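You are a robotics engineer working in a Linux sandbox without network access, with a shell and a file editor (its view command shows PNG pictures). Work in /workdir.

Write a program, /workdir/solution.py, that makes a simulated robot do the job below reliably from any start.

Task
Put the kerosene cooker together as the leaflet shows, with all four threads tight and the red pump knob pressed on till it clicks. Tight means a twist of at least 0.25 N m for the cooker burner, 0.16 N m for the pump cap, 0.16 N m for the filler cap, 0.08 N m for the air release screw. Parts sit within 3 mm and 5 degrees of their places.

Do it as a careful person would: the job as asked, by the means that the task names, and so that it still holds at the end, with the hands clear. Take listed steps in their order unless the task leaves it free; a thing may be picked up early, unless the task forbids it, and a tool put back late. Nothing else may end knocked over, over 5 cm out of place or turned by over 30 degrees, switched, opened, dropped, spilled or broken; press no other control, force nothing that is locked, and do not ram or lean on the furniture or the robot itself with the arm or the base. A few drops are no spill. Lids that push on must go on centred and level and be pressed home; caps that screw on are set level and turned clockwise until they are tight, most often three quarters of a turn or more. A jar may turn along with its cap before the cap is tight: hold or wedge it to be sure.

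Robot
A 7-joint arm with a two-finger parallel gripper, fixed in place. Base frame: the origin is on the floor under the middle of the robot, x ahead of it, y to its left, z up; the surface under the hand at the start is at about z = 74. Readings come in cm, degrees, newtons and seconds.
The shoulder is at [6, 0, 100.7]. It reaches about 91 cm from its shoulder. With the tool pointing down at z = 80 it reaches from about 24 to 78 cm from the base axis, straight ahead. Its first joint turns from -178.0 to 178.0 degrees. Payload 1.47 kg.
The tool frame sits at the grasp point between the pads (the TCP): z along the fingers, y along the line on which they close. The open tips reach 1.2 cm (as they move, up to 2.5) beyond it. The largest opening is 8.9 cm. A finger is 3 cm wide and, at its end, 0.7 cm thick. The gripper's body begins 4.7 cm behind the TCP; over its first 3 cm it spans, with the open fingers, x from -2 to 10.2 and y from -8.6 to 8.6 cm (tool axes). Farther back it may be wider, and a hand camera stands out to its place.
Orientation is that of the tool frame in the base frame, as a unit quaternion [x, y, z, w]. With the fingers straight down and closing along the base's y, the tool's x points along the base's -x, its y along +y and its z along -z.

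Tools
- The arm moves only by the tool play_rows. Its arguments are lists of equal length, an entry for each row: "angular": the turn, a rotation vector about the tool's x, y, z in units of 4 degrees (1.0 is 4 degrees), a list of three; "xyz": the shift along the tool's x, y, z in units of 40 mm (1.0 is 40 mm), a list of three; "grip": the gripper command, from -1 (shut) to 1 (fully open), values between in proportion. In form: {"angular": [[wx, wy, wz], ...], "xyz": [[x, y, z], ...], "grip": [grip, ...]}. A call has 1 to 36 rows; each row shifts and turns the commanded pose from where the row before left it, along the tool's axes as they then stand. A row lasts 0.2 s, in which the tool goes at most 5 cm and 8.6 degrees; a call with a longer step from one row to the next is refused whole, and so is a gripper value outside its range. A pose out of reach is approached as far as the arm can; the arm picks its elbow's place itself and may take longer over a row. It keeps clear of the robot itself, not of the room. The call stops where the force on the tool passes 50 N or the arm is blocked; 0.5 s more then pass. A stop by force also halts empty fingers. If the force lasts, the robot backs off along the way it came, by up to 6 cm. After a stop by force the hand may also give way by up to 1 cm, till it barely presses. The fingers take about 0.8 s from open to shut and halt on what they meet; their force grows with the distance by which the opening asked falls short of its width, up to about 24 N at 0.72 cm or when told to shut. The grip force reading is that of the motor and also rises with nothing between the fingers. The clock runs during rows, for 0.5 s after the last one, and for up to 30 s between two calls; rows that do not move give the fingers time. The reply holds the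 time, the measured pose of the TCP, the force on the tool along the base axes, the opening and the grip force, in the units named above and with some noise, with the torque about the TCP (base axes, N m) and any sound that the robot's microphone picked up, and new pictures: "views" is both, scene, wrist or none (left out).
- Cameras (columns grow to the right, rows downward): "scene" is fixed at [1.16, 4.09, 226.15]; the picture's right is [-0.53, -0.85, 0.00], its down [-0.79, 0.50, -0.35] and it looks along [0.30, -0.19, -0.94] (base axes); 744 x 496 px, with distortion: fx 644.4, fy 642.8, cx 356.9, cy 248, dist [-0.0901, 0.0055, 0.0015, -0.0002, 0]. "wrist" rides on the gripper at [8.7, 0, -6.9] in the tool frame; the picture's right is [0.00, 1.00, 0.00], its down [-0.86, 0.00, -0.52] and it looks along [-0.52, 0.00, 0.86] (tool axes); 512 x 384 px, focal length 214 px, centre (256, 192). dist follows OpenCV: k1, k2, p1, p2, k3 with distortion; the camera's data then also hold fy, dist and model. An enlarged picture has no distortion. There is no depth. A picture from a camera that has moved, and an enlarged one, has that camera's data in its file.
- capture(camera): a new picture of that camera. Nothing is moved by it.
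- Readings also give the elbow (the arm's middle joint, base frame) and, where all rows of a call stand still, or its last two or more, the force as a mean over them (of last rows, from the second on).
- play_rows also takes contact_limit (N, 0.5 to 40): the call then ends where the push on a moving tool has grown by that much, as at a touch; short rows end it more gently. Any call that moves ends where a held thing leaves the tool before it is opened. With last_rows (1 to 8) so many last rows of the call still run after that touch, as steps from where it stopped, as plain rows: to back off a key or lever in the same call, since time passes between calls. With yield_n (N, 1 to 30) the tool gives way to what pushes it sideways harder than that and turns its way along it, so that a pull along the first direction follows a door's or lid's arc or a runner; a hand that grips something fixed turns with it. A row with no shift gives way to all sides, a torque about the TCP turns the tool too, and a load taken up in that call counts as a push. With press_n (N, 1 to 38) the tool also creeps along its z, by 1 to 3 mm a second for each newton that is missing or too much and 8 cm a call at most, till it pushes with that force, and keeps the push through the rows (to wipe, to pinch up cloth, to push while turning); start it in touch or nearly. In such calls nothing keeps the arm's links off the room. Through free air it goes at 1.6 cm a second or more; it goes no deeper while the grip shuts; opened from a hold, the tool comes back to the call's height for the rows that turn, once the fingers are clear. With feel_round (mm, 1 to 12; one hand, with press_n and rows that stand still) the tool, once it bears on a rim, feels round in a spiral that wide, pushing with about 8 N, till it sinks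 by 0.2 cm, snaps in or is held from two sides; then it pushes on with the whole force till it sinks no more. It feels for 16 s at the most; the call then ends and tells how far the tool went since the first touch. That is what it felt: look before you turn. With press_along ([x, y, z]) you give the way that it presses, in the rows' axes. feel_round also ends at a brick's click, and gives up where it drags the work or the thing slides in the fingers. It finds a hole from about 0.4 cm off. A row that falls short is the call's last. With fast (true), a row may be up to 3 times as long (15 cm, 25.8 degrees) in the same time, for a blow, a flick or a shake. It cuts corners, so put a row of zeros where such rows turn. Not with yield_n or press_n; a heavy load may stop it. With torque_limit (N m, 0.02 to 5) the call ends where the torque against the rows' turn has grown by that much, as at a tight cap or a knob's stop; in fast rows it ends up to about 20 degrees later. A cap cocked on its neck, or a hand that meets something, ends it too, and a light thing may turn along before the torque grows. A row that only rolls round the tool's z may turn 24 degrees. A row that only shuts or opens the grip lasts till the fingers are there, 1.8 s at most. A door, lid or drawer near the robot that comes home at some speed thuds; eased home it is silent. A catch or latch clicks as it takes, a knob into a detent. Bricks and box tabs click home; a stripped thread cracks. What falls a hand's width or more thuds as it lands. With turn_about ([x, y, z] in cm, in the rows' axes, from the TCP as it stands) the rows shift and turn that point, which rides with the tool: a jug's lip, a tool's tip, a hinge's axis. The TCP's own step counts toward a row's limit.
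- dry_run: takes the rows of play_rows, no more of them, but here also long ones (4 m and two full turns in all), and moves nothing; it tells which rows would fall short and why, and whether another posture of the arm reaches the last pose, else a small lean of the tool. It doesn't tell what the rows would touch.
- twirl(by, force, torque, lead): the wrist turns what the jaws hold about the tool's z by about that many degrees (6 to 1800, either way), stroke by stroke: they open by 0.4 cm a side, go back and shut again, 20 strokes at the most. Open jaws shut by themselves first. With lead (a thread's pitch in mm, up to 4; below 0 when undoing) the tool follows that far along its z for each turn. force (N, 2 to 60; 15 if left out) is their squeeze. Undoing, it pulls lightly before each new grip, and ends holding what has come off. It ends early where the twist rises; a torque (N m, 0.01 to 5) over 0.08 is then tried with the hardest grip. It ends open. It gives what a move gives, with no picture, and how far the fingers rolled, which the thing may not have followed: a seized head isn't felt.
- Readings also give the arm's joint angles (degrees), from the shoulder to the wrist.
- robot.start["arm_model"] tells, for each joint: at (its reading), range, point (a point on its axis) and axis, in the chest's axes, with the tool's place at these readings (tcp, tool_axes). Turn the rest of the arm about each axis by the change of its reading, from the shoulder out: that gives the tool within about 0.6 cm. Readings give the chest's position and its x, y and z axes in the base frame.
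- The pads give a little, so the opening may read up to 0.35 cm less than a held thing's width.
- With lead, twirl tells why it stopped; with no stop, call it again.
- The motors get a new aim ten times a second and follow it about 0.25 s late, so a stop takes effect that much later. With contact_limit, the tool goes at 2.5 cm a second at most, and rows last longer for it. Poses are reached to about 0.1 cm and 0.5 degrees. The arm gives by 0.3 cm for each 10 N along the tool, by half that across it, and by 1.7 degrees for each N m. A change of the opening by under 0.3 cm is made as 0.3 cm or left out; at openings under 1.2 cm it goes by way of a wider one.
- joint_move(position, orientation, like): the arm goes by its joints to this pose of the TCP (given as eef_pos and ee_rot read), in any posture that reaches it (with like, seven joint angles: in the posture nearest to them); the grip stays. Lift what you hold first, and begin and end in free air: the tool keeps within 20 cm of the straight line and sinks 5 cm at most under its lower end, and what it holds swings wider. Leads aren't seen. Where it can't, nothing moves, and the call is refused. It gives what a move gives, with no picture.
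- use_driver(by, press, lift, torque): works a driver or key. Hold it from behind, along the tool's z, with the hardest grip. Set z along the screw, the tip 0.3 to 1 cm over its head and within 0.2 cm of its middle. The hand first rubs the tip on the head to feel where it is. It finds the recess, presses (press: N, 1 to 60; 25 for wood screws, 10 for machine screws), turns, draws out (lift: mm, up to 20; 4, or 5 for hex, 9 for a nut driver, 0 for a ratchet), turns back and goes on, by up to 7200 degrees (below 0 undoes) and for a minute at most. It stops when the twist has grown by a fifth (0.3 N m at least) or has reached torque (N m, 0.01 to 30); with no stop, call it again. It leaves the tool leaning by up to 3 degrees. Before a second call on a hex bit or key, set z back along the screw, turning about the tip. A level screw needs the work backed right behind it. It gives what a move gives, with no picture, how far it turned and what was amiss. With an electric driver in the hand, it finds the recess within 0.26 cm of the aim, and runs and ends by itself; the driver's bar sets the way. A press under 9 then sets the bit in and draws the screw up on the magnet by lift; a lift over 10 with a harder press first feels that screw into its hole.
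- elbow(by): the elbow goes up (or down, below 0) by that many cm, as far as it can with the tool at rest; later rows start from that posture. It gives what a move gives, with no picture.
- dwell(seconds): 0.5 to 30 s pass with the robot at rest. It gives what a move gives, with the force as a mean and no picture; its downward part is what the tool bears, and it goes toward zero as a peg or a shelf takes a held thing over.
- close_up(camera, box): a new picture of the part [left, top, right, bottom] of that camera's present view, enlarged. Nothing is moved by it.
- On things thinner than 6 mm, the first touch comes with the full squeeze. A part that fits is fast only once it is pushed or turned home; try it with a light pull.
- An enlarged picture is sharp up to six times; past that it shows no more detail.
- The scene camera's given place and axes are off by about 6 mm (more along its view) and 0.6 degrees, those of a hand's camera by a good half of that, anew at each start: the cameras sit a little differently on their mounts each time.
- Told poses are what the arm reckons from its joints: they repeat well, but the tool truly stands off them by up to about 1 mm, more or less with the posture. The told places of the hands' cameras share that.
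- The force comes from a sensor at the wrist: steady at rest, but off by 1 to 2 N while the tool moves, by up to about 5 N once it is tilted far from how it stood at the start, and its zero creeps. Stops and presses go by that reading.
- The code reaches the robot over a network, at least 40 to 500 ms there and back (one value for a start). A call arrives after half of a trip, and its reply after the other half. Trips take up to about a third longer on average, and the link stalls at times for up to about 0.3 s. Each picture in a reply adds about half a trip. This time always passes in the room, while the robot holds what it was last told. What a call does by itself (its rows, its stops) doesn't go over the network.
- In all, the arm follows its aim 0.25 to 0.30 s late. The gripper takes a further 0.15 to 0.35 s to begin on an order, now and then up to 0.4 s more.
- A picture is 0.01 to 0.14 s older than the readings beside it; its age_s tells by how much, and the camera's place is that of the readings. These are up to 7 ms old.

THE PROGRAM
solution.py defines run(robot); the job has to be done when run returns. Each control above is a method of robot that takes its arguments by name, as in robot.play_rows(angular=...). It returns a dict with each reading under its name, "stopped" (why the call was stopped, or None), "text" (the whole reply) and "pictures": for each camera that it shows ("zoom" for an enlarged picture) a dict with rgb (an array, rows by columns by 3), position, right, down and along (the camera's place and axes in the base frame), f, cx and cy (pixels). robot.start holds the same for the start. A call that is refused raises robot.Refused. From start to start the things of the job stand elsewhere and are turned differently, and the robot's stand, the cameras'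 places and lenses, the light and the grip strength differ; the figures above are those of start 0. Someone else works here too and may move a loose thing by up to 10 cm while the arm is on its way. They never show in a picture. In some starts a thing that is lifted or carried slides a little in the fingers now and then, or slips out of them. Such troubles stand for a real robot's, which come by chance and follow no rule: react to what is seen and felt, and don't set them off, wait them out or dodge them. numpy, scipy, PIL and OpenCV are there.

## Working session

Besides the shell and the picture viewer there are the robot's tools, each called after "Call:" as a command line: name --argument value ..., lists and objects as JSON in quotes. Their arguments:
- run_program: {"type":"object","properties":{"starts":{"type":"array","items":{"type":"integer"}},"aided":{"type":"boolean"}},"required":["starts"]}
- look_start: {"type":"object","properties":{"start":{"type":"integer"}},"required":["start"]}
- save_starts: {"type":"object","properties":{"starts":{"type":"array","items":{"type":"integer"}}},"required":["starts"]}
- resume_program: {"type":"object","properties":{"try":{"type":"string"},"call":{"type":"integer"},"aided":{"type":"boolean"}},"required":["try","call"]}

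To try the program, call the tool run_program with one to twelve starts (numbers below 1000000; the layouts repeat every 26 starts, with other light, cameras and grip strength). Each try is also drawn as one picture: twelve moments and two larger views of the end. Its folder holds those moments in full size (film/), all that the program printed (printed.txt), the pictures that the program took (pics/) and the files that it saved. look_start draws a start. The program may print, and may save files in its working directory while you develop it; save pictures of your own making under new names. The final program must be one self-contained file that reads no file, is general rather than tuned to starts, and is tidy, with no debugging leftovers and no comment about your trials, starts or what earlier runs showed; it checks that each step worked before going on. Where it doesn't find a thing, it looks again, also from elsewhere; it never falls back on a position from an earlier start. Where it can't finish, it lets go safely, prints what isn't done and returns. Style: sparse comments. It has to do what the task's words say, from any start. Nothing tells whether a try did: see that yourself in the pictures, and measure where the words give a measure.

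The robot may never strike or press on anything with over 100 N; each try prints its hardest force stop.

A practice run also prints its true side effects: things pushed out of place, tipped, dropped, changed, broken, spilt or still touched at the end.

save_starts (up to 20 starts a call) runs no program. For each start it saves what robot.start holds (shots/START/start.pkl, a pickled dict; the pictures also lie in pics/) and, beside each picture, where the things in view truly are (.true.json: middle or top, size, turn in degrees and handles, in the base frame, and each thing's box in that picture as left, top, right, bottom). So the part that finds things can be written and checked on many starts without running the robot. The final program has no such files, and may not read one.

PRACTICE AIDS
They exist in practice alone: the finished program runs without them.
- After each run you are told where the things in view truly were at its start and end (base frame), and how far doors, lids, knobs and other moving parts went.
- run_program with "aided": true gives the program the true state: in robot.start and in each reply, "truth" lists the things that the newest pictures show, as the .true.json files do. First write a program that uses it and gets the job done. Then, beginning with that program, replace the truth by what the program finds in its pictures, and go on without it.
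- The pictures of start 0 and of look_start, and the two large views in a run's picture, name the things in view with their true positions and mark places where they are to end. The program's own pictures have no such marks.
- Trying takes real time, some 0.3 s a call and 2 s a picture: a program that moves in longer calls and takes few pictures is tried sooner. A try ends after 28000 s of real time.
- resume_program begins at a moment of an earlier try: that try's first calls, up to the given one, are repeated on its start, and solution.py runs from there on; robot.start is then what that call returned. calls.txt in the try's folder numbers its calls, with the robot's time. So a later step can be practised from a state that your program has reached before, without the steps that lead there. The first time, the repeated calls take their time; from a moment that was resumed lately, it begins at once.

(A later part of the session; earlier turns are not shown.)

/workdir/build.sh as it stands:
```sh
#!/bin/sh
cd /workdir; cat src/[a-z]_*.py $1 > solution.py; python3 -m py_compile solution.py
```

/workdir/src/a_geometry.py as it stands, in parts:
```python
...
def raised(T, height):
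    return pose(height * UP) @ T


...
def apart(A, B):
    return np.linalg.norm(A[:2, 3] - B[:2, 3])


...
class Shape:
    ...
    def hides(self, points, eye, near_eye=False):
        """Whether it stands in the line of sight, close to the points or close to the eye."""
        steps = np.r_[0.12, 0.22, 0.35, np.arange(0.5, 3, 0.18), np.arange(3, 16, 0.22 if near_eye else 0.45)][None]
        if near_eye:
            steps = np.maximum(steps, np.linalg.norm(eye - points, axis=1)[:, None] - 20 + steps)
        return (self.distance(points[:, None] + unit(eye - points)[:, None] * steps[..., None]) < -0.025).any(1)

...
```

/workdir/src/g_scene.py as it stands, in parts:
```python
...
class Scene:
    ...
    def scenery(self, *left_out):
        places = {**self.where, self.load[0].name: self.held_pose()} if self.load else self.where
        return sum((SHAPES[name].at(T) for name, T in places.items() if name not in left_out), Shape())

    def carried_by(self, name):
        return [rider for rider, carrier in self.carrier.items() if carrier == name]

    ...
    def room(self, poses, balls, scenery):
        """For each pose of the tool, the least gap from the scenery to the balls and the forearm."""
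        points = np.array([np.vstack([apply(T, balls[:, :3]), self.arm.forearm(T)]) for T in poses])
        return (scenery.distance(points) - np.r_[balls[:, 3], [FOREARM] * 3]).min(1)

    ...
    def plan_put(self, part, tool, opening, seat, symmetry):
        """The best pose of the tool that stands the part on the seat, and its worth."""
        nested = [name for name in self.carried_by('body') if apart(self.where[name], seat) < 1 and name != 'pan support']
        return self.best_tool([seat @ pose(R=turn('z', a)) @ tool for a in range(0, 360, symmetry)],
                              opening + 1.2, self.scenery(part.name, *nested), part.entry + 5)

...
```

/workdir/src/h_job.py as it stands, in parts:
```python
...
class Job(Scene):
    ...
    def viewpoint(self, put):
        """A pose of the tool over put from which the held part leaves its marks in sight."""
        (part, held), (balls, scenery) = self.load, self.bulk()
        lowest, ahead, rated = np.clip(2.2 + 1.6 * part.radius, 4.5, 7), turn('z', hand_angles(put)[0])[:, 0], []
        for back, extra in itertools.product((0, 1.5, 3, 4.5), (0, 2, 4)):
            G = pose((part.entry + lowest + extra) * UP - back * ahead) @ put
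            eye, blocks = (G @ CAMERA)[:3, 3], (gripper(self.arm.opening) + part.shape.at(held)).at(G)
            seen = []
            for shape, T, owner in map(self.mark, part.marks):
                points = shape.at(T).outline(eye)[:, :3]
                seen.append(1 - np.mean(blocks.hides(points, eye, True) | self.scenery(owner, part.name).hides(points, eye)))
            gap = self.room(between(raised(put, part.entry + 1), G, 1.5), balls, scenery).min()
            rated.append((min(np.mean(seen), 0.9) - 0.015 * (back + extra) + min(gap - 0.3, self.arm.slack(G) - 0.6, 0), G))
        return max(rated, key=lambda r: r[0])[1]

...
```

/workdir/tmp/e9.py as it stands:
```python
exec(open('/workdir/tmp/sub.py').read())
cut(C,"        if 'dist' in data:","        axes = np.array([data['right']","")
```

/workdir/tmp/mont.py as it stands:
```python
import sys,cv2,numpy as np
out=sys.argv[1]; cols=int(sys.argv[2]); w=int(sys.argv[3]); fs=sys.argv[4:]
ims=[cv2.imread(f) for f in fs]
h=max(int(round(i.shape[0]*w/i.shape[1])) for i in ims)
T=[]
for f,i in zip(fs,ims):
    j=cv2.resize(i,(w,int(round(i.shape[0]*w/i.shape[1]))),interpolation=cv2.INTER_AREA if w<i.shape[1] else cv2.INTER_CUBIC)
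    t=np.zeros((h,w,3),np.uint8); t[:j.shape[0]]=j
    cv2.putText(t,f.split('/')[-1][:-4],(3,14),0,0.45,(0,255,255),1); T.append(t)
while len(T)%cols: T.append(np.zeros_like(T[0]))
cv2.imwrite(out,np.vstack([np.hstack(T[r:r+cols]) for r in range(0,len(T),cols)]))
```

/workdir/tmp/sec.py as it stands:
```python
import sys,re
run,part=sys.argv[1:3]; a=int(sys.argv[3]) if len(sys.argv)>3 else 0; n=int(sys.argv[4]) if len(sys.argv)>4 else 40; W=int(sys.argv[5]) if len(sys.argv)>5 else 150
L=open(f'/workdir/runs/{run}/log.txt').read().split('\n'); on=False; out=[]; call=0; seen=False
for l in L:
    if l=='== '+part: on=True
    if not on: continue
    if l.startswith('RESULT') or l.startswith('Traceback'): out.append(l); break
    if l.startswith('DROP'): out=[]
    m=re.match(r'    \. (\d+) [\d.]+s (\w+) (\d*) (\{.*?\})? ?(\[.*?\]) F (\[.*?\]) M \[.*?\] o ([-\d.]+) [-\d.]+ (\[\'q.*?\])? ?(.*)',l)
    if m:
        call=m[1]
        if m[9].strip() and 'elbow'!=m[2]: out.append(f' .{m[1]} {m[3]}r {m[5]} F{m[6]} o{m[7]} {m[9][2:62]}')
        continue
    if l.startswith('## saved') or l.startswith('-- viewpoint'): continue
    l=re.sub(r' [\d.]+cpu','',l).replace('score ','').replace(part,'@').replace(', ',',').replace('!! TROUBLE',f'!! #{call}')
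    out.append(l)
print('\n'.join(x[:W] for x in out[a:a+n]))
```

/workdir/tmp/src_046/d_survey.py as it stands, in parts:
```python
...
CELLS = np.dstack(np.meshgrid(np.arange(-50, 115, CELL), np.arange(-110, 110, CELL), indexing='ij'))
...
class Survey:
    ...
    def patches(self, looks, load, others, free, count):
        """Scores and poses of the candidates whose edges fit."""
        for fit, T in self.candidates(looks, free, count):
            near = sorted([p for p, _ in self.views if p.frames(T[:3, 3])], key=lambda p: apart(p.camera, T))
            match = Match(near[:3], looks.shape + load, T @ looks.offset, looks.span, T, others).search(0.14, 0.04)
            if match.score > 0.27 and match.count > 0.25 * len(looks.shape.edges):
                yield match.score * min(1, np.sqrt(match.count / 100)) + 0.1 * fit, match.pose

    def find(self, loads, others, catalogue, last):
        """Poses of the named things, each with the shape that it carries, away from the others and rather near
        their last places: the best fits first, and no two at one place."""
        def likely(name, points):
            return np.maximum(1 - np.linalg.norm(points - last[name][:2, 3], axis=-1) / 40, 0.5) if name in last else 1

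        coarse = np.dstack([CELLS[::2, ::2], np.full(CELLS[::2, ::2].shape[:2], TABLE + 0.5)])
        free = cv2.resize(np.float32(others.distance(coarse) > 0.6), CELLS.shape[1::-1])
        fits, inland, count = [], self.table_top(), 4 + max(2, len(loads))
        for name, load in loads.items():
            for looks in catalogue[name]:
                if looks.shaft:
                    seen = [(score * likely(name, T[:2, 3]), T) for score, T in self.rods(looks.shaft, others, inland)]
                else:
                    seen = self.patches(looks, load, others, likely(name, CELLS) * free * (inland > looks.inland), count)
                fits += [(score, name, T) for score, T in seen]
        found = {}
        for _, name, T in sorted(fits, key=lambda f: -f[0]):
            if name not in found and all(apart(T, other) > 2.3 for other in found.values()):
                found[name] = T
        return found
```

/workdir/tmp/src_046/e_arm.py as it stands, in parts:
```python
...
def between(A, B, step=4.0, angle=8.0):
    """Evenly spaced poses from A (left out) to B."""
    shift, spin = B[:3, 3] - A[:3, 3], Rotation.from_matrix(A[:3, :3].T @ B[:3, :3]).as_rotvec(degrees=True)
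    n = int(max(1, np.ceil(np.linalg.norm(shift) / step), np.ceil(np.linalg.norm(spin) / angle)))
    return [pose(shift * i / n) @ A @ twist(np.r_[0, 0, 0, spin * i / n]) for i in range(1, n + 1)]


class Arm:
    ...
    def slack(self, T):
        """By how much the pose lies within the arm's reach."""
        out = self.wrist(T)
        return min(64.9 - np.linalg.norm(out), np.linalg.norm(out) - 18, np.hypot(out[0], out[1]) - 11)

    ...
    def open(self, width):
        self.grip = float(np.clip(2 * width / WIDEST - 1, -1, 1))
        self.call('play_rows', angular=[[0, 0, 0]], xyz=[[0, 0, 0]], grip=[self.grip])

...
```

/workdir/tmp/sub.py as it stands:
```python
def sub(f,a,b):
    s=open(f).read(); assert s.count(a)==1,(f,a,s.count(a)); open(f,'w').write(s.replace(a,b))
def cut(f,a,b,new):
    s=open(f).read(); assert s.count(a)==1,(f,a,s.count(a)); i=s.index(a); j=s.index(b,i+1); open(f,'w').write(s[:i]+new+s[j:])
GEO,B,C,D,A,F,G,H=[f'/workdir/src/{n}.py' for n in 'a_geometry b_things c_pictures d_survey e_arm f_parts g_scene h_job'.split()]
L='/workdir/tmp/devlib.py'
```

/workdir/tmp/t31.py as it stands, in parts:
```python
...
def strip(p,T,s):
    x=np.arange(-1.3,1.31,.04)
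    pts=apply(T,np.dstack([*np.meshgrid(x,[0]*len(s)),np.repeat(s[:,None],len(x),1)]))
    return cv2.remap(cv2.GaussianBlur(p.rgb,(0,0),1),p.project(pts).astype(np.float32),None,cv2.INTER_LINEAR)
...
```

```bash
cd /workdir && cat > tmp/edit_tidy.py <<'EOF'
exec(open('/workdir/tmp/sub.py').read())
sub(D,"""                    seen = self.patches(looks, load, others, likely(name, CELLS) * free * (inland > looks.inland), count)
""","""                    chance = likely(name, CELLS) * free * (inland > looks.inland)
                    seen = self.patches(looks, load, others, chance, count)
""")
sub(G,"""        nested = [name for name in self.carried_by('body') if apart(self.where[name], seat) < 1 and name != 'pan support']
""","""        nested = {name for name in self.carried_by('body') if apart(self.where[name], seat) < 1} - {'pan support'}
""")
sub(H,"""                seen.append(1 - np.mean(blocks.hides(points, eye, True) | self.scenery(owner, part.name).hides(points, eye)))
            gap = self.room(between(raised(put, part.entry + 1), G, 1.5), balls, scenery).min()
            rated.append((min(np.mean(seen), 0.9) - 0.015 * (back + extra) + min(gap - 0.3, self.arm.slack(G) - 0.6, 0), G))
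""","""                hidden = blocks.hides(points, eye, True) | self.scenery(owner, part.name).hides(points, eye)
                seen.append(1 - np.mean(hidden))
            gap = self.room(between(raised(put, part.entry + 1), G, 1.5), balls, scenery).min()
            cramped = min(gap - 0.3, self.arm.slack(G) - 0.6, 0)
            rated.append((min(np.mean(seen), 0.9) - 0.015 * (back + extra) + cramped, G))
""")
EOF
python3 tmp/edit_tidy.py; for f in src/*.py; do echo $f; head -c 20 $f | od -c | head -1; tail -c 6 $f | od -c | head -1; done
```

```text
src/a_geometry.py
0000000   "   "   "   P   u   t   s       t   h   e       k   e   r   o
0000000   o   a   t   )  \n  \n
src/b_things.py
0000000  \n   #       -   -   -   -   -   -   -   -   -   -   -   -   -
0000000   A   M   E   )  \n  \n
src/c_pictures.py
0000000  \n   #       -   -   -   -   -   -   -   -   -   -   -   -   -
0000000   p   o   s   e  \n  \n
src/d_survey.py
0000000  \n  \n   #       -   -   -   -   -   -   -   -   -   -   -   -
0000000   f   o   u   n   d  \n
src/e_arm.py
0000000  \n   #       -   -   -   -   -   -   -   -   -   -   -   -   -
0000000   ]   )   ]   )  \n  \n
src/f_parts.py
0000000  \n  \n   #       -   -   -   -   -   -   -   -   -   -   -   -
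0000000   a   p   '   ]   ]  \n
src/g_scene.py
0000000  \n  \n   #       -   -   -   -   -   -   -   -   -   -   -   -
0000000   i   o   n   s   )  \n
src/h_job.py
0000000  \n  \n   #       -   -   -   -   -   -   -   -   -   -   -   -
0000000   r   a   w   (   )  \n
```

```bash
cd /workdir && python3 - <<'EOF'
import glob
for i,f in enumerate(sorted(glob.glob('src/[a-z]_*.py'))):
    s=open(f).read().strip('\n')
    open(f,'w').write(('\n\n' if i else '')+s+'\n')
EOF
./build.sh && python3 - <<'EOF'
import re
s=open('/workdir/solution.py').read()
print(len(re.findall(r'\n\n\n\n',s)), max(map(len,s.split('\n'))), [s[m.start()-5:m.start()] for m in re.finditer('# -------',s)])
EOF
python3 -m pyflakes solution.py 2>/dev/null; python3 -m pycodestyle --max-line-length=120 solution.py 2>/dev/null | head; ./build.sh tmp/devlib.py
```

```text
0 120 ['me\n\n\n', 't)\n\n\n', 'E)\n\n\n', 'se\n\n\n', 'nd\n\n\n', '])\n\n\n', ']]\n\n\n', 's)\n\n\n']
```

Call:
run_program --starts '[139,141,142,143,144,145,146,147]'

```text
start 139: the program ran to its end; ended at 1349 s after 776 calls; force stops 0; side effects: none; picture: runs/047_start139/film.png
truly, at the start (base frame, cm): kerosene cooker body middle [34.4, 46.4, 80.1], turned -35.0 degrees; spirit cup middle [-9.4, 63.8, 74.7], turned 150.0 degrees; inner burner cap middle [12.3, 42.5, 75.2], turned -149.0 degrees; outer burner cap middle [-1.1, 54.7, 75.6], turned 158.0 degrees; wind ring middle [5.1, 47.4, 75.3], turned -157.0 degrees; cooker leg middle [7.2, 72.3, 81.6], turned -16.0 degrees; cooker leg middle [12.3, 70.8, 81.6], turned -16.0 degrees; cooker leg middle [17.4, 69.3, 81.6], turned -16.0 degrees; cooker leg middle [22.5, 67.8, 81.6], turned -16.0 degrees; pan support middle [56.4, 23.8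, 75.0], turned 123.0 degrees; pump plunger middle [40.6, 15.4, 79.5], turned -34.0 degrees; cooker burner middle [17.5, 39.0, 76.9], turned 135.0 degrees; pump cap middle [53.8, 7.0, 74.7], turned 147.0 degrees; pump knob middle [29.5, 19.6, 75.0], turned -68.0 degrees; filler cap middle [24.2, 25.2, 74.8], turned 35.0 degrees; air release screw middle [47.4, 5.6, 74.7], turned -160.0 degrees
truly, at the end (base frame, cm): kerosene cooker body middle [34.4, 46.3, 80.1], turned -34.0 degrees; spirit cup middle [28.8, 50.2, 79.9], turned 116.0 degrees; outer burner cap middle [28.8, 50.2, 85.7], turned 139.0 degrees; wind ring middle [28.8, 50.2, 85.1], turned -177.0 degrees; cooker leg middle [39.2, 52.1, 82.2], turned -48.0 degrees; cooker leg middle [30.7, 39.7, 82.2], turned -50.0 degrees; cooker leg middle [26.8, 60.6, 82.2], turned -20.0 degrees; cooker leg middle [18.4, 48.2, 82.2], turned -26.0 degrees; pan support middle [28.8, 50.1, 89.0], turned 145.0 degrees; pump plunger middle [46.3, 45.4, 84.9], turned -6.0 degrees; cooker burner middle [28.8, 50.2, 82.4], turned 113.0 degrees; pump cap middle [46.4, 45.4, 86.0], turned -111.0 degrees; pump knob middle [46.3, 45.4, 89.7], turned -59.0 degrees; filler cap middle [42.8, 40.1, 85.9], turned 23.0 degrees; air release screw middle [39.3, 35.0, 86.5], turned -44.0 degrees; leaflet middle [65.0, 61.1, 87.3], turned -49.0 degrees
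pump cap: the pump cap is not where it was
The cooker is put together.

start 141: the program ran to its end; ended at 1404 s after 745 calls; force stops 0; side effects: none; picture: runs/047_start141/film.png
truly, at the start (base frame, cm): kerosene cooker body middle [44.9, 43.1, 80.1], turned -55.0 degrees; spirit cup middle [40.8, 22.5, 74.7], turned 69.0 degrees; inner burner cap middle [18.2, 52.9, 75.2], turned -119.0 degrees; outer burner cap middle [11.8, 62.8, 75.6], turned -85.0 degrees; wind ring middle [24.9, 72.1, 75.3], turned -27.0 degrees; cooker leg middle [13.5, 72.1, 81.6], turned -45.0 degrees; cooker leg middle [17.3, 68.4, 81.6], turned -45.0 degrees; cooker leg middle [21.1, 64.5, 81.6], turned -45.0 degrees; cooker leg middle [24.8, 60.8, 81.6], turned -45.0 degrees; pan support middle [67.4, 18.7, 75.0], turned 138.0 degrees; pump plunger middle [52.5, 10.7, 79.5], turned -28.0 degrees; cooker burner middle [2.5, 58.3, 76.9], turned 168.0 degrees; pump cap middle [57.6, -1.6, 74.7], turned 28.0 degrees; pump knob middle [48.0, 17.5, 75.0], turned -20.0 degrees; filler cap middle [49.5, 2.8, 74.8], turned -81.0 degrees; air release screw middle [70.3, 3.1, 74.7], turned 3.0 degrees
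truly, at the end (base frame, cm): kerosene cooker body middle [44.8, 43.1, 80.1], turned -55.0 degrees; spirit cup middle [41.0, 48.7, 79.9], turned 104.0 degrees; outer burner cap middle [41.0, 48.7, 85.7], turned -140.0 degrees; wind ring middle [40.9, 48.7, 85.1], turned -67.0 degrees; cooker leg middle [51.4, 46.8, 82.2], turned -85.0 degrees; cooker leg middle [39.1, 38.2, 82.2], turned -70.0 degrees; cooker leg middle [42.8, 59.1, 82.2], turned -55.0 degrees; cooker leg middle [30.5, 50.5, 82.2], turned -55.0 degrees; pan support middle [41.0, 48.6, 89.0], turned 125.0 degrees; cooker burner middle [40.9, 48.7, 82.4], turned 111.0 degrees; pump cap middle [55.7, 38.0, 86.0], turned 70.0 degrees; pump knob middle [55.7, 38.0, 89.7], turned 16.0 degrees; filler cap middle [50.4, 34.3, 85.9], turned -43.0 degrees; air release screw middle [45.3, 30.8, 86.5], turned -55.0 degrees; leaflet middle [73.3, 56.2, 87.3], turned -54.0 degrees; wooden plunger holder middle [52.5, 10.8, 76.0], turned -28.0 degrees
air screw: the air screw is not where it was
The cooker is put together.

start 142: the program ran to its end; ended at 1637 s after 752 calls; force stops 0; side effects: none; picture: runs/047_start142/film.png
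truly, at the start (base frame, cm): kerosene cooker body middle [53.4, -8.1, 80.1], turned -101.0 degrees; spirit cup middle [38.7, 45.3, 74.7], turned -130.0 degrees; inner burner cap middle [36.2, 9.9, 75.2], turned -141.0 degrees; outer burner cap middle [57.2, 32.8, 75.6], turned -159.0 degrees; wind ring middle [37.9, 20.9, 75.3], turned -104.0 degrees; cooker leg middle [50.2, 31.0, 81.6], turned -91.0 degrees; cooker leg middle [50.1, 25.7, 81.6], turned -91.0 degrees; cooker leg middle [50.1, 20.3, 81.6], turned -91.0 degrees; cooker leg middle [50.0, 15.0, 81.6], turned -91.0 degrees; pan support middle [61.8, -42.3, 75.0], turned -82.0 degrees; pump plunger middle [46.1, -31.0, 79.5], turned -111.0 degrees; cooker burner middle [59.4, 15.4, 76.9], turned 87.0 degrees; pump cap middle [42.2, -49.6, 74.7], turned 12.0 degrees; pump knob middle [32.6, -34.0, 75.0], turned 23.0 degrees; filler cap middle [37.7, -29.8, 74.8], turned -92.0 degrees; air release screw middle [30.5, -21.6, 74.7], turned 115.0 degrees
truly, at the end (base frame, cm): kerosene cooker body middle [53.4, -8.1, 80.1], turned -101.0 degrees; spirit cup middle [54.7, -1.4, 79.9], turned -174.0 degrees; outer burner cap middle [54.8, -1.5, 85.7], turned 40.0 degrees; wind ring middle [54.7, -1.5, 85.1], turned -144.0 degrees; cooker leg middle [60.6, -10.2, 82.2], turned -131.0 degrees; cooker leg middle [45.9, -7.4, 82.2], turned -131.0 degrees; cooker leg middle [63.5, 4.5, 82.2], turned -116.0 degrees; cooker leg middle [48.7, 7.3, 82.2], turned -101.0 degrees; pan support middle [54.7, -1.5, 89.0], turned -11.0 degrees; cooker burner middle [54.7, -1.5, 82.4], turned 57.0 degrees; pump cap middle [57.3, -19.5, 86.0], turned 57.0 degrees; pump knob middle [57.3, -19.5, 89.7], turned 42.0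 degrees; filler cap middle [51.0, -18.3, 85.9], turned -67.0 degrees; air release screw middle [44.9, -17.1, 86.5], turned -112.0 degrees; wooden plunger holder middle [46.0, -31.0, 76.0], turned -111.0 degrees; leaflet middle [81.2, -7.5, 87.3], turned -85.0 degrees
spirit cup: the spirit cup is not where it was
The cooker is put together.

start 143: the program ran to its end; ended at 1272 s after 753 calls; force stops 0; side effects: none; picture: runs/047_start143/film.png
truly, at the start (base frame, cm): kerosene cooker body middle [41.4, -29.1, 80.1], turned -45.0 degrees; spirit cup middle [31.6, -9.1, 74.7], turned -136.0 degrees; inner burner cap middle [53.9, -14.1, 75.2], turned 17.0 degrees; outer burner cap middle [87.8, -3.6, 75.6], turned -106.0 degrees; wind ring middle [43.8, -5.0, 75.3], turned -172.0 degrees; cooker leg middle [73.1, -2.1, 81.6], turned -113.0 degrees; cooker leg middle [71.0, -7.0, 81.6], turned -113.0 degrees; cooker leg middle [68.8, -12.0, 81.6], turned -113.0 degrees; cooker leg middle [66.7, -16.8, 81.6], turned -113.0 degrees; pan support middle [18.8, -62.7, 75.0], turned -139.0 degrees; pump plunger middle [21.6, -38.0, 79.5], turned -159.0 degrees; cooker burner middle [60.5, 6.7, 76.9], turned -107.0 degrees; pump cap middle [16.5, -44.0, 74.7], turned 119.0 degrees; pump knob middle [11.9, -33.9, 75.0], turned 152.0 degrees; filler cap middle [5.0, -44.8, 74.8], turned -97.0 degrees; air release screw middle [27.4, -48.3, 74.7], turned -147.0 degrees
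truly, at the end (base frame, cm): kerosene cooker body middle [41.4, -29.0, 80.1], turned -45.0 degrees; spirit cup middle [36.7, -24.2, 79.9], turned -167.0 degrees; outer burner cap middle [36.7, -24.2, 85.7], turned -151.0 degrees; wind ring middle [36.6, -24.2, 85.1], turned 158.0 degrees; cooker leg middle [47.3, -24.3, 82.2], turned -135.0 degrees; cooker leg middle [36.6, -34.9, 82.2], turned -150.0 degrees; cooker leg middle [36.7, -13.6, 82.2], turned -135.0 degrees; cooker leg middle [26.0, -24.2, 82.2], turned -150.0 degrees; pan support middle [36.7, -24.2, 89.0], turned -135.0 degrees; cooker burner middle [36.7, -24.2, 82.4], turned -171.0 degrees; pump cap middle [53.0, -32.3, 86.0], turned -161.0 degrees; pump knob middle [53.0, -32.2, 89.7], turned -164.0 degrees; filler cap middle [48.5, -36.8, 85.9], turned 28.0 degrees; air release screw middle [44.0, -41.1, 86.5], turned -130.0 degrees; leaflet middle [69.2, -46.2, 87.3], turned -133.0 degrees; wooden leg holder middle [69.9, -9.5, 75.8], turned -114.0 degrees
The cooker is put together.

start 144: the program ran to its end; ended at 758 s after 361 calls; force stops 0; side effects: none; picture: runs/047_start144/film.png
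truly, at the start (base frame, cm): kerosene cooker body middle [39.5, 40.9, 80.1], turned -133.0 degrees; spirit cup middle [13.8, 39.2, 74.7], turned -106.0 degrees; inner burner cap middle [34.5, 58.2, 75.2], turned 148.0 degrees; outer burner cap middle [3.0, 57.1, 75.6], turned 27.0 degrees; wind ring middle [6.3, 68.0, 75.3], turned -124.0 degrees; cooker leg middle [16.2, 61.3, 81.6], turned -51.0 degrees; cooker leg middle [19.6, 57.2, 81.6], turned -51.0 degrees; cooker leg middle [23.0, 53.0, 81.6], turned -51.0 degrees; cooker leg middle [26.3, 48.9, 81.6], turned -51.0 degrees; pan support middle [60.7, 18.9, 75.0], turned -24.0 degrees; pump plunger middle [47.0, 8.4, 79.5], turned -38.0 degrees; cooker burner middle [22.2, 28.5, 76.9], turned -31.0 degrees; pump cap middle [50.6, 1.6, 74.7], turned 89.0 degrees; pump knob middle [32.8, 18.1, 75.0], turned 132.0 degrees; filler cap middle [35.1, 13.2, 74.8], turned 145.0 degrees; air release screw middle [65.1, -13.7, 74.7], turned 84.0 degrees
truly, at the end (base frame, cm): kerosene cooker body middle [39.5, 40.9, 80.1], turned -133.0 degrees; spirit cup middle [44.1, 45.8, 79.9], turned -149.0 degrees; inner burner cap middle [34.5, 58.2, 75.2], turned 148.0 degrees; outer burner cap middle [3.0, 57.1, 75.6], turned 27.0 degrees; wind ring middle [6.3, 68.0, 75.3], turned -124.0 degrees; cooker leg middle [16.2, 61.3, 81.6], turned -51.0 degrees; cooker leg middle [19.6, 57.2, 81.6], turned -51.0 degrees; cooker leg middle [23.0, 53.0, 81.6], turned -51.0 degrees; cooker leg middle [26.3, 48.9, 81.6], turned -51.0 degrees; pan support middle [60.7, 18.9, 75.0], turned -24.0 degrees; pump plunger middle [47.0, 8.4, 79.5], turned -38.0 degrees; cooker burner middle [28.3, 23.4, 76.3], turned -8.0 degrees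; pump cap middle [50.6, 1.6, 74.7], turned 89.0 degrees; pump knob middle [32.8, 18.1, 75.0], turned 132.0 degrees; filler cap middle [35.1, 13.2, 74.8], turned 145.0 degrees; air release screw middle [65.1, -13.7, 74.7], turned 84.0 degrees
burner: the burner is not where it was
burner: the burner is not where it was
burner: the burner is not where it was
burner: the burner is not where it was
burner: the burner is not where it was
burner: the burner is not where it was
burner: the burner is not where it was
burner: the burner is not where it was
Stopped: the burner is not where it was. Not fitted: burner, inner cap, outer cap, wind ring, leg 1, leg 2, leg 3, leg 4, pan support, air screw, filler cap, plunger, pump cap, knob.

start 145: the program ran to its end; ended at 1640 s after 809 calls; force stops 0; side effects: none; picture: runs/047_start145/film.png
truly, at the start (base frame, cm): kerosene cooker body middle [39.0, 41.6, 80.1], turned 131.0 degrees; spirit cup middle [23.5, 28.7, 74.7], turned -117.0 degrees; inner burner cap middle [14.4, 37.7, 75.2], turned 108.0 degrees; outer burner cap middle [8.2, 47.8, 75.6], turned 61.0 degrees; wind ring middle [-5.9, 57.5, 75.3], turned 169.0 degrees; cooker leg middle [7.8, 65.7, 81.6], turned -47.0 degrees; cooker leg middle [11.4, 61.8, 81.6], turned -47.0 degrees; cooker leg middle [15.1, 57.9, 81.6], turned -47.0 degrees; cooker leg middle [18.7, 54.0, 81.6], turned -47.0 degrees; pan support middle [65.3, 17.8, 75.0], turned 150.0 degrees; pump plunger middle [34.7, 15.7, 79.5], turned -42.0 degrees; cooker burner middle [27.6, 65.7, 76.9], turned -114.0 degrees; pump cap middle [29.8, 21.4, 74.7], turned -12.0 degrees; pump knob middle [53.7, 28.8, 75.0], turned -108.0 degrees; filler cap middle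 [48.1, 3.9, 74.8], turned 130.0 degrees; air release screw middle [66.7, -0.2, 74.7], turned -155.0 degrees
truly, at the end (base frame, cm): kerosene cooker body middle [39.0, 41.4, 80.1], turned 130.0 degrees; spirit cup middle [43.4, 36.3, 79.9], turned -137.0 degrees; outer burner cap middle [43.4, 36.3, 85.7], turned 13.0 degrees; wind ring middle [43.5, 36.3, 85.1], turned 105.0 degrees; cooker leg middle [32.9, 37.1, 82.2], turned -87.0 degrees; cooker leg middle [44.3, 46.8, 82.2], turned -79.0 degrees; cooker leg middle [42.6, 25.7, 82.2], turned -94.0 degrees; cooker leg middle [54.0, 35.4, 82.2], turned -79.0 degrees; pan support middle [43.4, 36.3, 89.0], turned 130.0 degrees; cooker burner middle [43.4, 36.3, 82.4], turned -167.0 degrees; pump cap middle [27.7, 45.5, 86.0], turned 76.0 degrees; pump knob middle [27.7, 45.5, 89.7], turned -82.0 degrees; filler cap middle [32.6, 49.6, 85.9], turned -170.0 degrees; air release screw middle [37.3, 53.6, 86.5], turned -34.0 degrees; wooden leg holder middle [13.2, 59.8, 75.8], turned -47.0 degrees; leaflet middle [55.1, 63.4, 87.3], turned -51.0 degrees
leg 4: the leg 4 is not where it was
The cooker is put together.

start 146: the program ran to its end; ended at 1259 s after 717 calls; force stops 0; side effects: none; picture: runs/047_start146/film.png
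truly, at the start (base frame, cm): kerosene cooker body middle [48.1, 33.2, 80.1], turned 50.0 degrees; spirit cup middle [41.1, 54.6, 74.7], turned -176.0 degrees; inner burner cap middle [6.6, 50.9, 75.2], turned 123.0 degrees; outer burner cap middle [22.6, 44.5, 75.6], turned 70.0 degrees; wind ring middle [16.8, 68.7, 75.3], turned 22.0 degrees; cooker leg middle [21.8, 61.5, 81.6], turned -50.0 degrees; cooker leg middle [25.2, 57.4, 81.6], turned -50.0 degrees; cooker leg middle [28.6, 53.3, 81.6], turned -50.0 degrees; cooker leg middle [32.0, 49.2, 81.6], turned -50.0 degrees; pan support middle [74.9, 17.1, 75.0], turned -47.0 degrees; pump plunger middle [55.6, 16.3, 79.5], turned -52.0 degrees; cooker burner middle [24.2, 33.9, 76.9], turned 54.0 degrees; pump cap middle [87.0, 5.6, 74.7], turned 142.0 degrees; pump knob middle [59.3, 5.7, 75.0], turned -112.0 degrees; filler cap middle [67.5, -6.6, 74.8], turned -145.0 degrees; air release screw middle [55.5, -0.4, 74.7], turned 148.0 degrees
truly, at the end (base frame, cm): kerosene cooker body middle [48.1, 33.2, 80.1], turned 50.0 degrees; spirit cup middle [43.8, 28.0, 79.9], turned 162.0 degrees; outer burner cap middle [43.9, 28.0, 85.7], turned 0.0 degrees; wind ring middle [43.8, 28.1, 85.1], turned -17.0 degrees; cooker leg middle [42.9, 38.6, 82.2], turned -70.0 degrees; cooker leg middle [54.4, 29.0, 82.2], turned -85.0 degrees; cooker leg middle [33.2, 27.0, 82.2], turned -70.0 degrees; cooker leg middle [44.8, 17.4, 82.2], turned -85.0 degrees; pan support middle [43.8, 28.0, 89.0], turned -40.0 degrees; cooker burner middle [43.8, 28.0, 82.4], turned 13.0 degrees; pump cap middle [50.2, 45.0, 86.0], turned -161.0 degrees; pump knob middle [50.2, 45.1, 89.7], turned -59.0 degrees; filler cap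 middle [55.1, 41.0, 85.9], turned 178.0 degrees; air release screw middle [59.9, 37.0, 86.5], turned -50.0 degrees; leaflet middle [76.9, 56.2, 87.3], turned -47.0 degrees; wooden leg holder middle [26.9, 55.3, 75.8], turned -50.0 degrees
air screw: the air screw is not where it was
The cooker is put together.

start 147: the program ran to its end; ended at 1393 s after 785 calls; force stops 0; side effects: none; picture: runs/047_start147/film.png
truly, at the start (base frame, cm): kerosene cooker body middle [39.8, 41.7, 80.1], turned 129.0 degrees; spirit cup middle [22.4, 32.5, 74.7], turned 173.0 degrees; inner burner cap middle [16.6, 47.7, 75.2], turned -159.0 degrees; outer burner cap middle [29.3, 73.5, 75.6], turned -176.0 degrees; wind ring middle [-6.3, 73.8, 75.3], turned 155.0 degrees; cooker leg middle [8.9, 66.8, 81.6], turned -35.0 degrees; cooker leg middle [13.2, 63.8, 81.6], turned -35.0 degrees; cooker leg middle [17.6, 60.7, 81.6], turned -35.0 degrees; cooker leg middle [22.0, 57.6, 81.6], turned -35.0 degrees; pan support middle [69.8, 22.3, 75.0], turned -117.0 degrees; pump plunger middle [53.4, 15.5, 79.5], turned -50.0 degrees; cooker burner middle [11.9, 52.4, 76.9], turned 42.0 degrees; pump cap middle [27.2, 22.3, 74.7], turned -31.0 degrees; pump knob middle [48.4, 0.9, 75.0], turned 125.0 degrees; filler cap middle [63.9, -0.6, 74.8], turned 131.0 degrees; air release screw middle [55.7, 28.3, 74.7], turned 40.0 degrees
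truly, at the end (base frame, cm): kerosene cooker body middle [39.8, 41.4, 80.1], turned 128.0 degrees; spirit cup middle [43.9, 36.1, 79.9], turned -179.0 degrees; outer burner cap middle [43.9, 36.1, 85.7], turned 147.0 degrees; wind ring middle [43.9, 36.1, 85.1], turned 89.0 degrees; cooker leg middle [33.4, 37.4, 82.2], turned -66.0 degrees; cooker leg middle [45.3, 46.6, 82.2], turned -67.0 degrees; cooker leg middle [42.6, 25.6, 82.2], turned -82.0 degrees; cooker leg middle [54.5, 34.8, 82.2], turned -66.0 degrees; pan support middle [43.9, 36.2, 89.0], turned -142.0 degrees; cooker burner middle [43.9, 36.1, 82.4], turned -46.0 degrees; pump cap middle [28.6, 46.0, 86.0], turned -2.0 degrees; pump knob middle [28.7, 46.0, 89.7], turned -166.0 degrees; filler cap middle [33.7, 49.9, 85.9], turned -170.0 degrees; air release screw middle [38.6, 53.7, 86.5], turned -35.0 degrees; wooden leg holder middle [15.4, 62.2, 75.8], turned -35.0 degrees; leaflet middle [61.5, 62.6, 87.3], turned -40.0 degrees
burner: the burner is not where it was
burner: the burner is not where it was
The cooker is put together.
```

```bash
cd /workdir; python3 tmp/sec.py 047_start144 'burner' 0 150 210 | cut -c1-220
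```

```text
== @
-- plan @ ((0,0),[60.0,33.0,81.0,15.0,-0.0])
  fit 8 @ 0.69 n 188 x [-0.07,0.04] at [22.19,28.52,74.0]
  fit 9 @ 0.05 n 183 x [0.37,0.06] at [22.56,28.58,74.0]
!! #116 the @ is not where it was
-- note 134 missing [] {'@': [26.6,25.4,42,68]}
  fit 10 @ 0.09 n 386 x [-0.01,0.77] at [28.89,23.92,74.0]
  fit 11 @@ 0.58 n 593 x [0.02,0.01,85.87] at [26.59,25.34,75.17] tilt 68
  fit 12 @@ 0.11 n 440 x [0.2,0.29,72.19] at [27.42,25.81,78.25] tilt 111
  fit 13 @@ 0.14 n 364 x [-0.48,1.4] at [28.99,24.7,79.8] tilt 180
-- free_spot @ [8.7,51.8]
-- plan @ ((0,0),[44.0,32.0,78.0,88.0,8.0])
  fit 14 @@ 0.47 n 208 x [0.0,0.06,0.18] at [26.58,25.39,75.17] tilt 68
  fit 15 @@ 0.48 n 209 x [-0.05,-0.0,0.04] at [26.53,25.39,75.17] tilt 68
 .150 16r [29.15, 22.68, 79.22] F[-0.1, -0.6, -0.6] o6.6 stopped in row 15: the force on the tool chang']
!! #150 the @ is not where it was
-- note 167 missing [] {'@': [26.6,25.3,42,68]}
  fit 16 @ 0.1 n 386 x [-0.37,0.86] at [28.71,24.21,74.0]
  fit 17 @@ 0.6 n 593 x [-0.01,0.01,86.02] at [26.58,25.33,75.17] tilt 68
  fit 18 @@ 0.11 n 442 x [0.16,0.28,72.57] at [27.39,25.8,78.25] tilt 111
  fit 19 @@ 0.14 n 367 x [-0.49,1.4] at [28.99,24.68,79.8] tilt 180
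-- free_spot @ [8.7,51.8]
-- plan @ ((0,0),[44.0,32.0,78.0,88.0,8.0])
  fit 20 @@ 0.46 n 208 x [-0.03,0.07,0.05] at [26.55,25.4,75.17] tilt 68
  fit 21 @@ 0.47 n 209 x [0.0,-0.0,0.1] at [26.54,25.39,75.17] tilt 68
 .183 17r [29.16, 22.65, 79.2] F[-0.7, -0.7, 0.0] o6.56 stopped in row 16: the force on the tool chang']
!! #183 the @ is not where it was
-- note 200 missing [] {'@': [26.6,25.3,42,68]}
  fit 22 @ 0.09 n 386 x [1.75,0.75] at [30.19,22.69,74.0]
  fit 23 @@ 0.57 n 594 x [-0.01,-0.04,85.93] at [26.58,25.33,75.17] tilt 68
  fit 24 @@ 0.11 n 442 x [-0.13,0.27,71.87] at [27.23,26.03,78.25] tilt 111
  fit 25 @@ 0.15 n 377 x [-1.06,0.98] at [28.33,24.8,79.8] tilt 180
-- free_spot @ [8.7,51.8]
-- plan @ ((0,0),[44.0,32.0,78.0,88.0,8.0])
  fit 26 @@ 0.47 n 208 x [-0.04,0.1,0.17] at [26.53,25.41,75.17] tilt 68
  fit 27 @@ 0.48 n 210 x [0.02,-0.01,0.02] at [26.55,25.4,75.17] tilt 68
 .218 16r [29.08, 22.62, 79.14] F[-1.8, -1.4, 0.2] o6.56 stopped in row 15: the force on the tool chang']
!! #218 the @ is not where it was
-- note 235 missing [] {'@': [26.6,25.3,42,68]}
  fit 28 @ 0.09 n 387 x [1.98,0.69] at [30.32,22.46,74.0]
  fit 29 @@ 0.58 n 594 x [-0.02,-0.01,86.04] at [26.59,25.32,75.17] tilt 68
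  fit 30 @@ 0.11 n 440 x [0.14,0.24,71.74] at [27.4,25.8,78.25] tilt 111
  fit 31 @@ 0.14 n 377 x [-1.08,0.96] at [28.29,24.78,79.8] tilt 180
-- free_spot @ [8.7,51.8]
-- plan @ ((0,0),[44.0,32.0,78.0,88.0,8.0])
  fit 32 @@ 0.42 n 213 x [-0.06,0.08,0.07] at [26.53,25.4,75.17] tilt 68
  fit 33 @@ 0.45 n 209 x [0.02,0.0,0.02] at [26.55,25.4,75.17] tilt 68
 .253 17r [29.12, 22.61, 79.19] F[-0.8, -0.9, 0.6] o6.56 stopped in row 16: the force on the tool chang']
!! #253 the @ is not where it was
-- note 270 missing [] {'@': [26.6,25.3,42,68]}
  fit 34 @ 0.1 n 386 x [-0.08,0.72] at [28.86,23.9,74.0]
  fit 35 @@ 0.57 n 593 x [-0.03,-0.01,85.94] at [26.58,25.34,75.17] tilt 68
  fit 36 @@ 0.11 n 440 x [0.12,0.25,71.3] at [27.42,25.83,78.25] tilt 111
  fit 37 @@ 0.14 n 376 x [-0.74,0.81] at [28.44,24.43,79.8] tilt 180
-- free_spot @ [8.7,51.8]
-- plan @ ((0,0),[44.0,32.0,78.0,88.0,8.0])
  fit 38 @@ 0.47 n 208 x [-0.03,0.06,0.2] at [26.54,25.39,75.17] tilt 68
  fit 39 @@ 0.47 n 209 x [-0.01,0.01,0.09] at [26.53,25.39,75.17] tilt 68
 .288 17r [29.07, 22.63, 79.09] F[-1.8, -1.9, 1.4] o6.56 stopped in row 16: the force on the tool chang']
!! #288 the @ is not where it was
-- note 305 missing [] {'@': [26.6,25.3,42,68]}
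  fit 40 @ 0.09 n 387 x [1.97,0.74] at [30.32,22.51,74.0]
  fit 41 @@ 0.59 n 593 x [-0.02,0.03,86.06] at [26.59,25.35,75.17] tilt 68
  fit 42 @@ 0.11 n 433 x [0.53,1.09,44.88] at [29.47,26.47,78.25] tilt 111
  fit 43 @@ 0.14 n 377 x [-1.08,0.99] at [28.29,24.8,79.8] tilt 180
-- free_spot @ [8.7,51.8]
-- plan @ ((0,0),[44.0,32.0,78.0,88.0,8.0])
  fit 44 @@ 0.46 n 210 x [-0.02,0.05,-0.04] at [26.57,25.41,75.17] tilt 68
  fit 45 @@ 0.48 n 209 x [-0.03,0.01,0.14] at [26.54,25.41,75.17] tilt 68
 .323 17r [29.04, 22.64, 79.19] F[-0.1, -0.4, -0.6] o6.6 stopped in row 16: the force on the tool chang']
!! #323 the @ is not where it was
-- note 340 missing [] {'@': [26.6,25.3,42,68]}
  fit 46 @ 0.1 n 386 x [-0.02,0.73] at [28.9,23.9,74.0]
  fit 47 @@ 0.6 n 593 x [-0.03,-0.02,86.15] at [26.57,25.34,75.17] tilt 68
  fit 48 @@ 0.11 n 440 x [0.11,0.22,72.36] at [27.35,25.82,78.25] tilt 111
  fit 49 @@ 0.14 n 376 x [-1.11,0.99] at [28.29,24.84,79.8] tilt 180
-- free_spot @ [8.7,51.8]
-- plan @ ((0,0),[44.0,32.0,78.0,88.0,8.0])
  fit 50 @@ 0.48 n 208 x [-0.03,0.06,-0.02] at [26.54,25.41,75.17] tilt 68
  fit 51 @@ 0.45 n 209 x [0.01,0.02,0.01] at [26.55,25.42,75.17] tilt 68
 .358 16r [29.08, 22.67, 79.17] F[-0.3, -0.7, -0.3] o6.56 stopped in row 15: the force on the tool chang']
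Traceback (most recent call last):
```

```bash
cd /workdir && grep -n -A40 '^== burner' runs/047_start144/log.txt | cut -c1-240 | head -70; ls runs/047_start144 | head -40; python3 tmp/mont.py tmp/m.png 3 500 runs/047_start144/f008_0*.jpg runs/047_start144/f009_0*.jpg runs/047_start144/f011_0*.jpg runs/047_start144/f011_1*.jpg runs/047_start144/f014_0*.jpg runs/047_start144/f015_0*.jpg
```

```text
66:== burner
67--- plan burner ((0, 0), [60.0, 33.0, 81.0, 15.0, -0.0]) 0.2cpu
68-    . 110 186.6s rows 1  [44.03, 45.78, 87.65] F [-0.41, -0.36, -0.84] M [0.04, -0.07, 0.0] o 6.2 0.1  
69-    . 111 190.0s rows 13  [22.35, 28.38, 91.69] F [-0.2, -0.3, -0.6] M [0.04, -0.01, 0.01] o 6.2 0.0 ['q', 48, -25, 11, 149, 6, 56, -20] 
70-    . 112 192.3s rows 2 {'contact_limit': 10} [22.27, 28.49, 87.85] F [-0.4, -0.5, -0.5] M [0.07, -0.05, 0.01] o 6.2 0.1  
71-    . 113 193.4s dwell   [22.27, 28.49, 87.86] F [-0.17, -0.14, -0.61] M [0.02, -0.02, 0.01] o 6.2 0.1  
72-  fit 8 burner score 0.69 n 188 x [-0.07, 0.04] at [22.19, 28.52, 74.0]
73-    . 115 197.1s rows 10 {'contact_limit': 8} [22.21, 28.45, 83.21] F [-0.3, -0.2, -0.8] M [0.03, -0.05, 0.0] o 6.2 0.1  
74-    . 116 198.3s dwell   [22.21, 28.45, 83.23] F [-0.42, -0.2, -0.62] M [0.02, -0.06, 0.01] o 6.2 0.0  
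75-  fit 9 burner score 0.05 n 183 x [0.37, 0.06] at [22.56, 28.58, 74.0]
76-!! TROUBLE the burner is not where it was
77-## saved trouble 117
78-    . 118 201.5s rows 8  [22.23, 28.48, 91.23] F [-0.1, -0.4, -0.9] M [0.05, -0.02, 0.0] o 6.2 0.0  
79-    . 119 204.5s rows 11  [27.1, 25.49, 109.98] F [-0.4, 0.0, -0.5] M [-0.02, -0.06, 0.01] o 6.2 0.2 ['q', 41, -28, 7, 122, 4, 87, -4] 
80-    . 120 205.6s dwell   [27.07, 25.5, 109.99] F [-0.31, -0.11, -0.51] M [0.04, -0.07, 0.01] o 6.2 0.1  
81-    . 127 209.2s rows 6  [17.07, 31.13, 109.97] F [-0.4, 0.1, -0.6] M [-0.01, -0.06, 0.0] o 6.2 0.1  
82-    . 128 210.4s dwell   [17.1, 31.13, 109.97] F [-0.19, -0.21, -0.55] M [0.01, -0.03, 0.01] o 6.2 0.0  
83--- note 134 missing [] {'burner': [26.6, 25.4, 42, 68]} 15cpu
84-    . 135 230.4s rows 12  [32.62, 19.54, 103.0] F [-0.4, -0.5, -0.9] M [0.07, -0.07, -0.01] o 6.2 0.1 ['q', 34, -29, 2, 134, 1, 75, -1] 
85-    . 136 233.6s rows 2 {'contact_limit': 10} [32.62, 19.54, 96.91] F [-0.5, -0.6, -0.3] M [0.08, -0.08, 0.01] o 6.2 0.1  
86-    . 137 234.7s dwell   [32.62, 19.54, 96.94] F [-0.25, -0.38, -0.46] M [0.05, -0.04, 0.01] o 6.2 0.0  
87-    . 139 236.9s rows 6  [24.34, 27.47, 97.03] F [-0.3, -0.1, -0.9] M [0.02, -0.03, 0.01] o 6.2 0.1  
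88-    . 140 238.1s dwell   [24.39, 27.45, 97.03] F [0.06, -0.33, -0.7] M [0.05, 0.01, 0.01] o 6.2 0.0  
89-  fit 10 burner score 0.09 n 386 x [-0.01, 0.77] at [28.89, 23.92, 74.0]
90-  fit 11 burner@ score 0.58 n 593 x [0.02, 0.01, 85.87] at [26.59, 25.34, 75.17] tilt 68
91-  fit 12 burner@ score 0.11 n 440 x [0.2, 0.29, 72.19] at [27.42, 25.81, 78.25] tilt 111
92-  fit 13 burner@ score 0.14 n 364 x [-0.48, 1.4] at [28.99, 24.7, 79.8] tilt 180
93--- free_spot burner [8.7, 51.8] 1.9cpu
94--- plan burner ((0, 0), [44.0, 32.0, 78.0, 88.0, 8.0]) 0.4cpu
95-    . 142 259.2s rows 1  [24.39, 27.45, 97.04] F [0.11, -0.39, -0.67] M [0.05, 0.02, 0.01] o 6.6 0.1  
96-    . 143 262.5s rows 13  [29.11, 22.59, 97.01] F [-0.2, -0.3, -0.8] M [0.06, -0.02, 0.0] o 6.6 0.0 ['q', 58, -30, -16, 144, 0, 66, -89] 
97-    . 144 268.0s rows 4 {'contact_limit': 10} [29.19, 22.48, 85.19] F [-0.1, -0.5, -0.1] M [0.08, 0.0, 0.0] o 6.6 0.0  
98-    . 145 269.2s dwell   [29.2, 22.49, 85.22] F [-0.02, -0.44, -0.43] M [0.06, 0.01, 0.0] o 6.6 0.1  
99-  fit 14 burner@ score 0.47 n 208 x [0.0, 0.06, 0.18] at [26.58, 25.39, 75.17] tilt 68
100-    . 147 272.5s rows 5 {'contact_limit': 8} [29.0, 22.58, 82.92] F [0.1, -0.4, -0.6] M [0.07, 0.02, 0.0] o 6.6 0.0  
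101-    . 148 273.6s dwell   [29.03, 22.58, 82.92] F [-0.04, -0.57, -0.36] M [0.07, 0.01, 0.01] o 6.6 0.1  
102-  fit 15 burner@ score 0.48 n 209 x [-0.05, -0.0, 0.04] at [26.53, 25.39, 75.17] tilt 68
103-    . 150 278.4s rows 16 {'contact_limit': 6} [29.15, 22.68, 79.22] F [-0.1, -0.6, -0.6] M [0.09, -0.01, 0.0] o 6.6 0.1  ['stopped in row 15: the force on the tool chang']
104-!! TROUBLE the burner is not where it was
105-## saved trouble 150
106-    . 151 280.8s rows 8  [29.01, 22.69, 87.19] F [-0.1, -0.7, -0.8] M [0.12, 0.0, -0.01] o 6.6 0.1  
calls.txt
f001.pkl
f001_0_spiritcup.jpg
f002.pkl
f002_0_spiritcup.jpg
f003.pkl
f003_0_spiritcup.jpg
f004.pkl
f004_0_spiritcup.jpg
f005.pkl
f005_0_spiritcup.jpg
f006.pkl
f006_0_stud.jpg
f007.pkl
f007_0_spiritcup.jpg
f008.pkl
f008_0_burner.jpg
f009.pkl
f009_0_burner.jpg
f010.pkl
f010_0_burner.jpg
f010_1_burner.jpg
f011.pkl
f011_0_burner@.jpg
f011_1_burner@.jpg
f012.pkl
f012_0_burner@.jpg
f012_1_burner@.jpg
f013.pkl
f013_0_burner@.jpg
f013_1_burner@.jpg
f014.pkl
f014_0_burner@.jpg
f015.pkl
f015_0_burner@.jpg
f016.pkl
f016_0_burner.jpg
f016_1_burner.jpg
f017.pkl
f017_0_burner@.jpg
```

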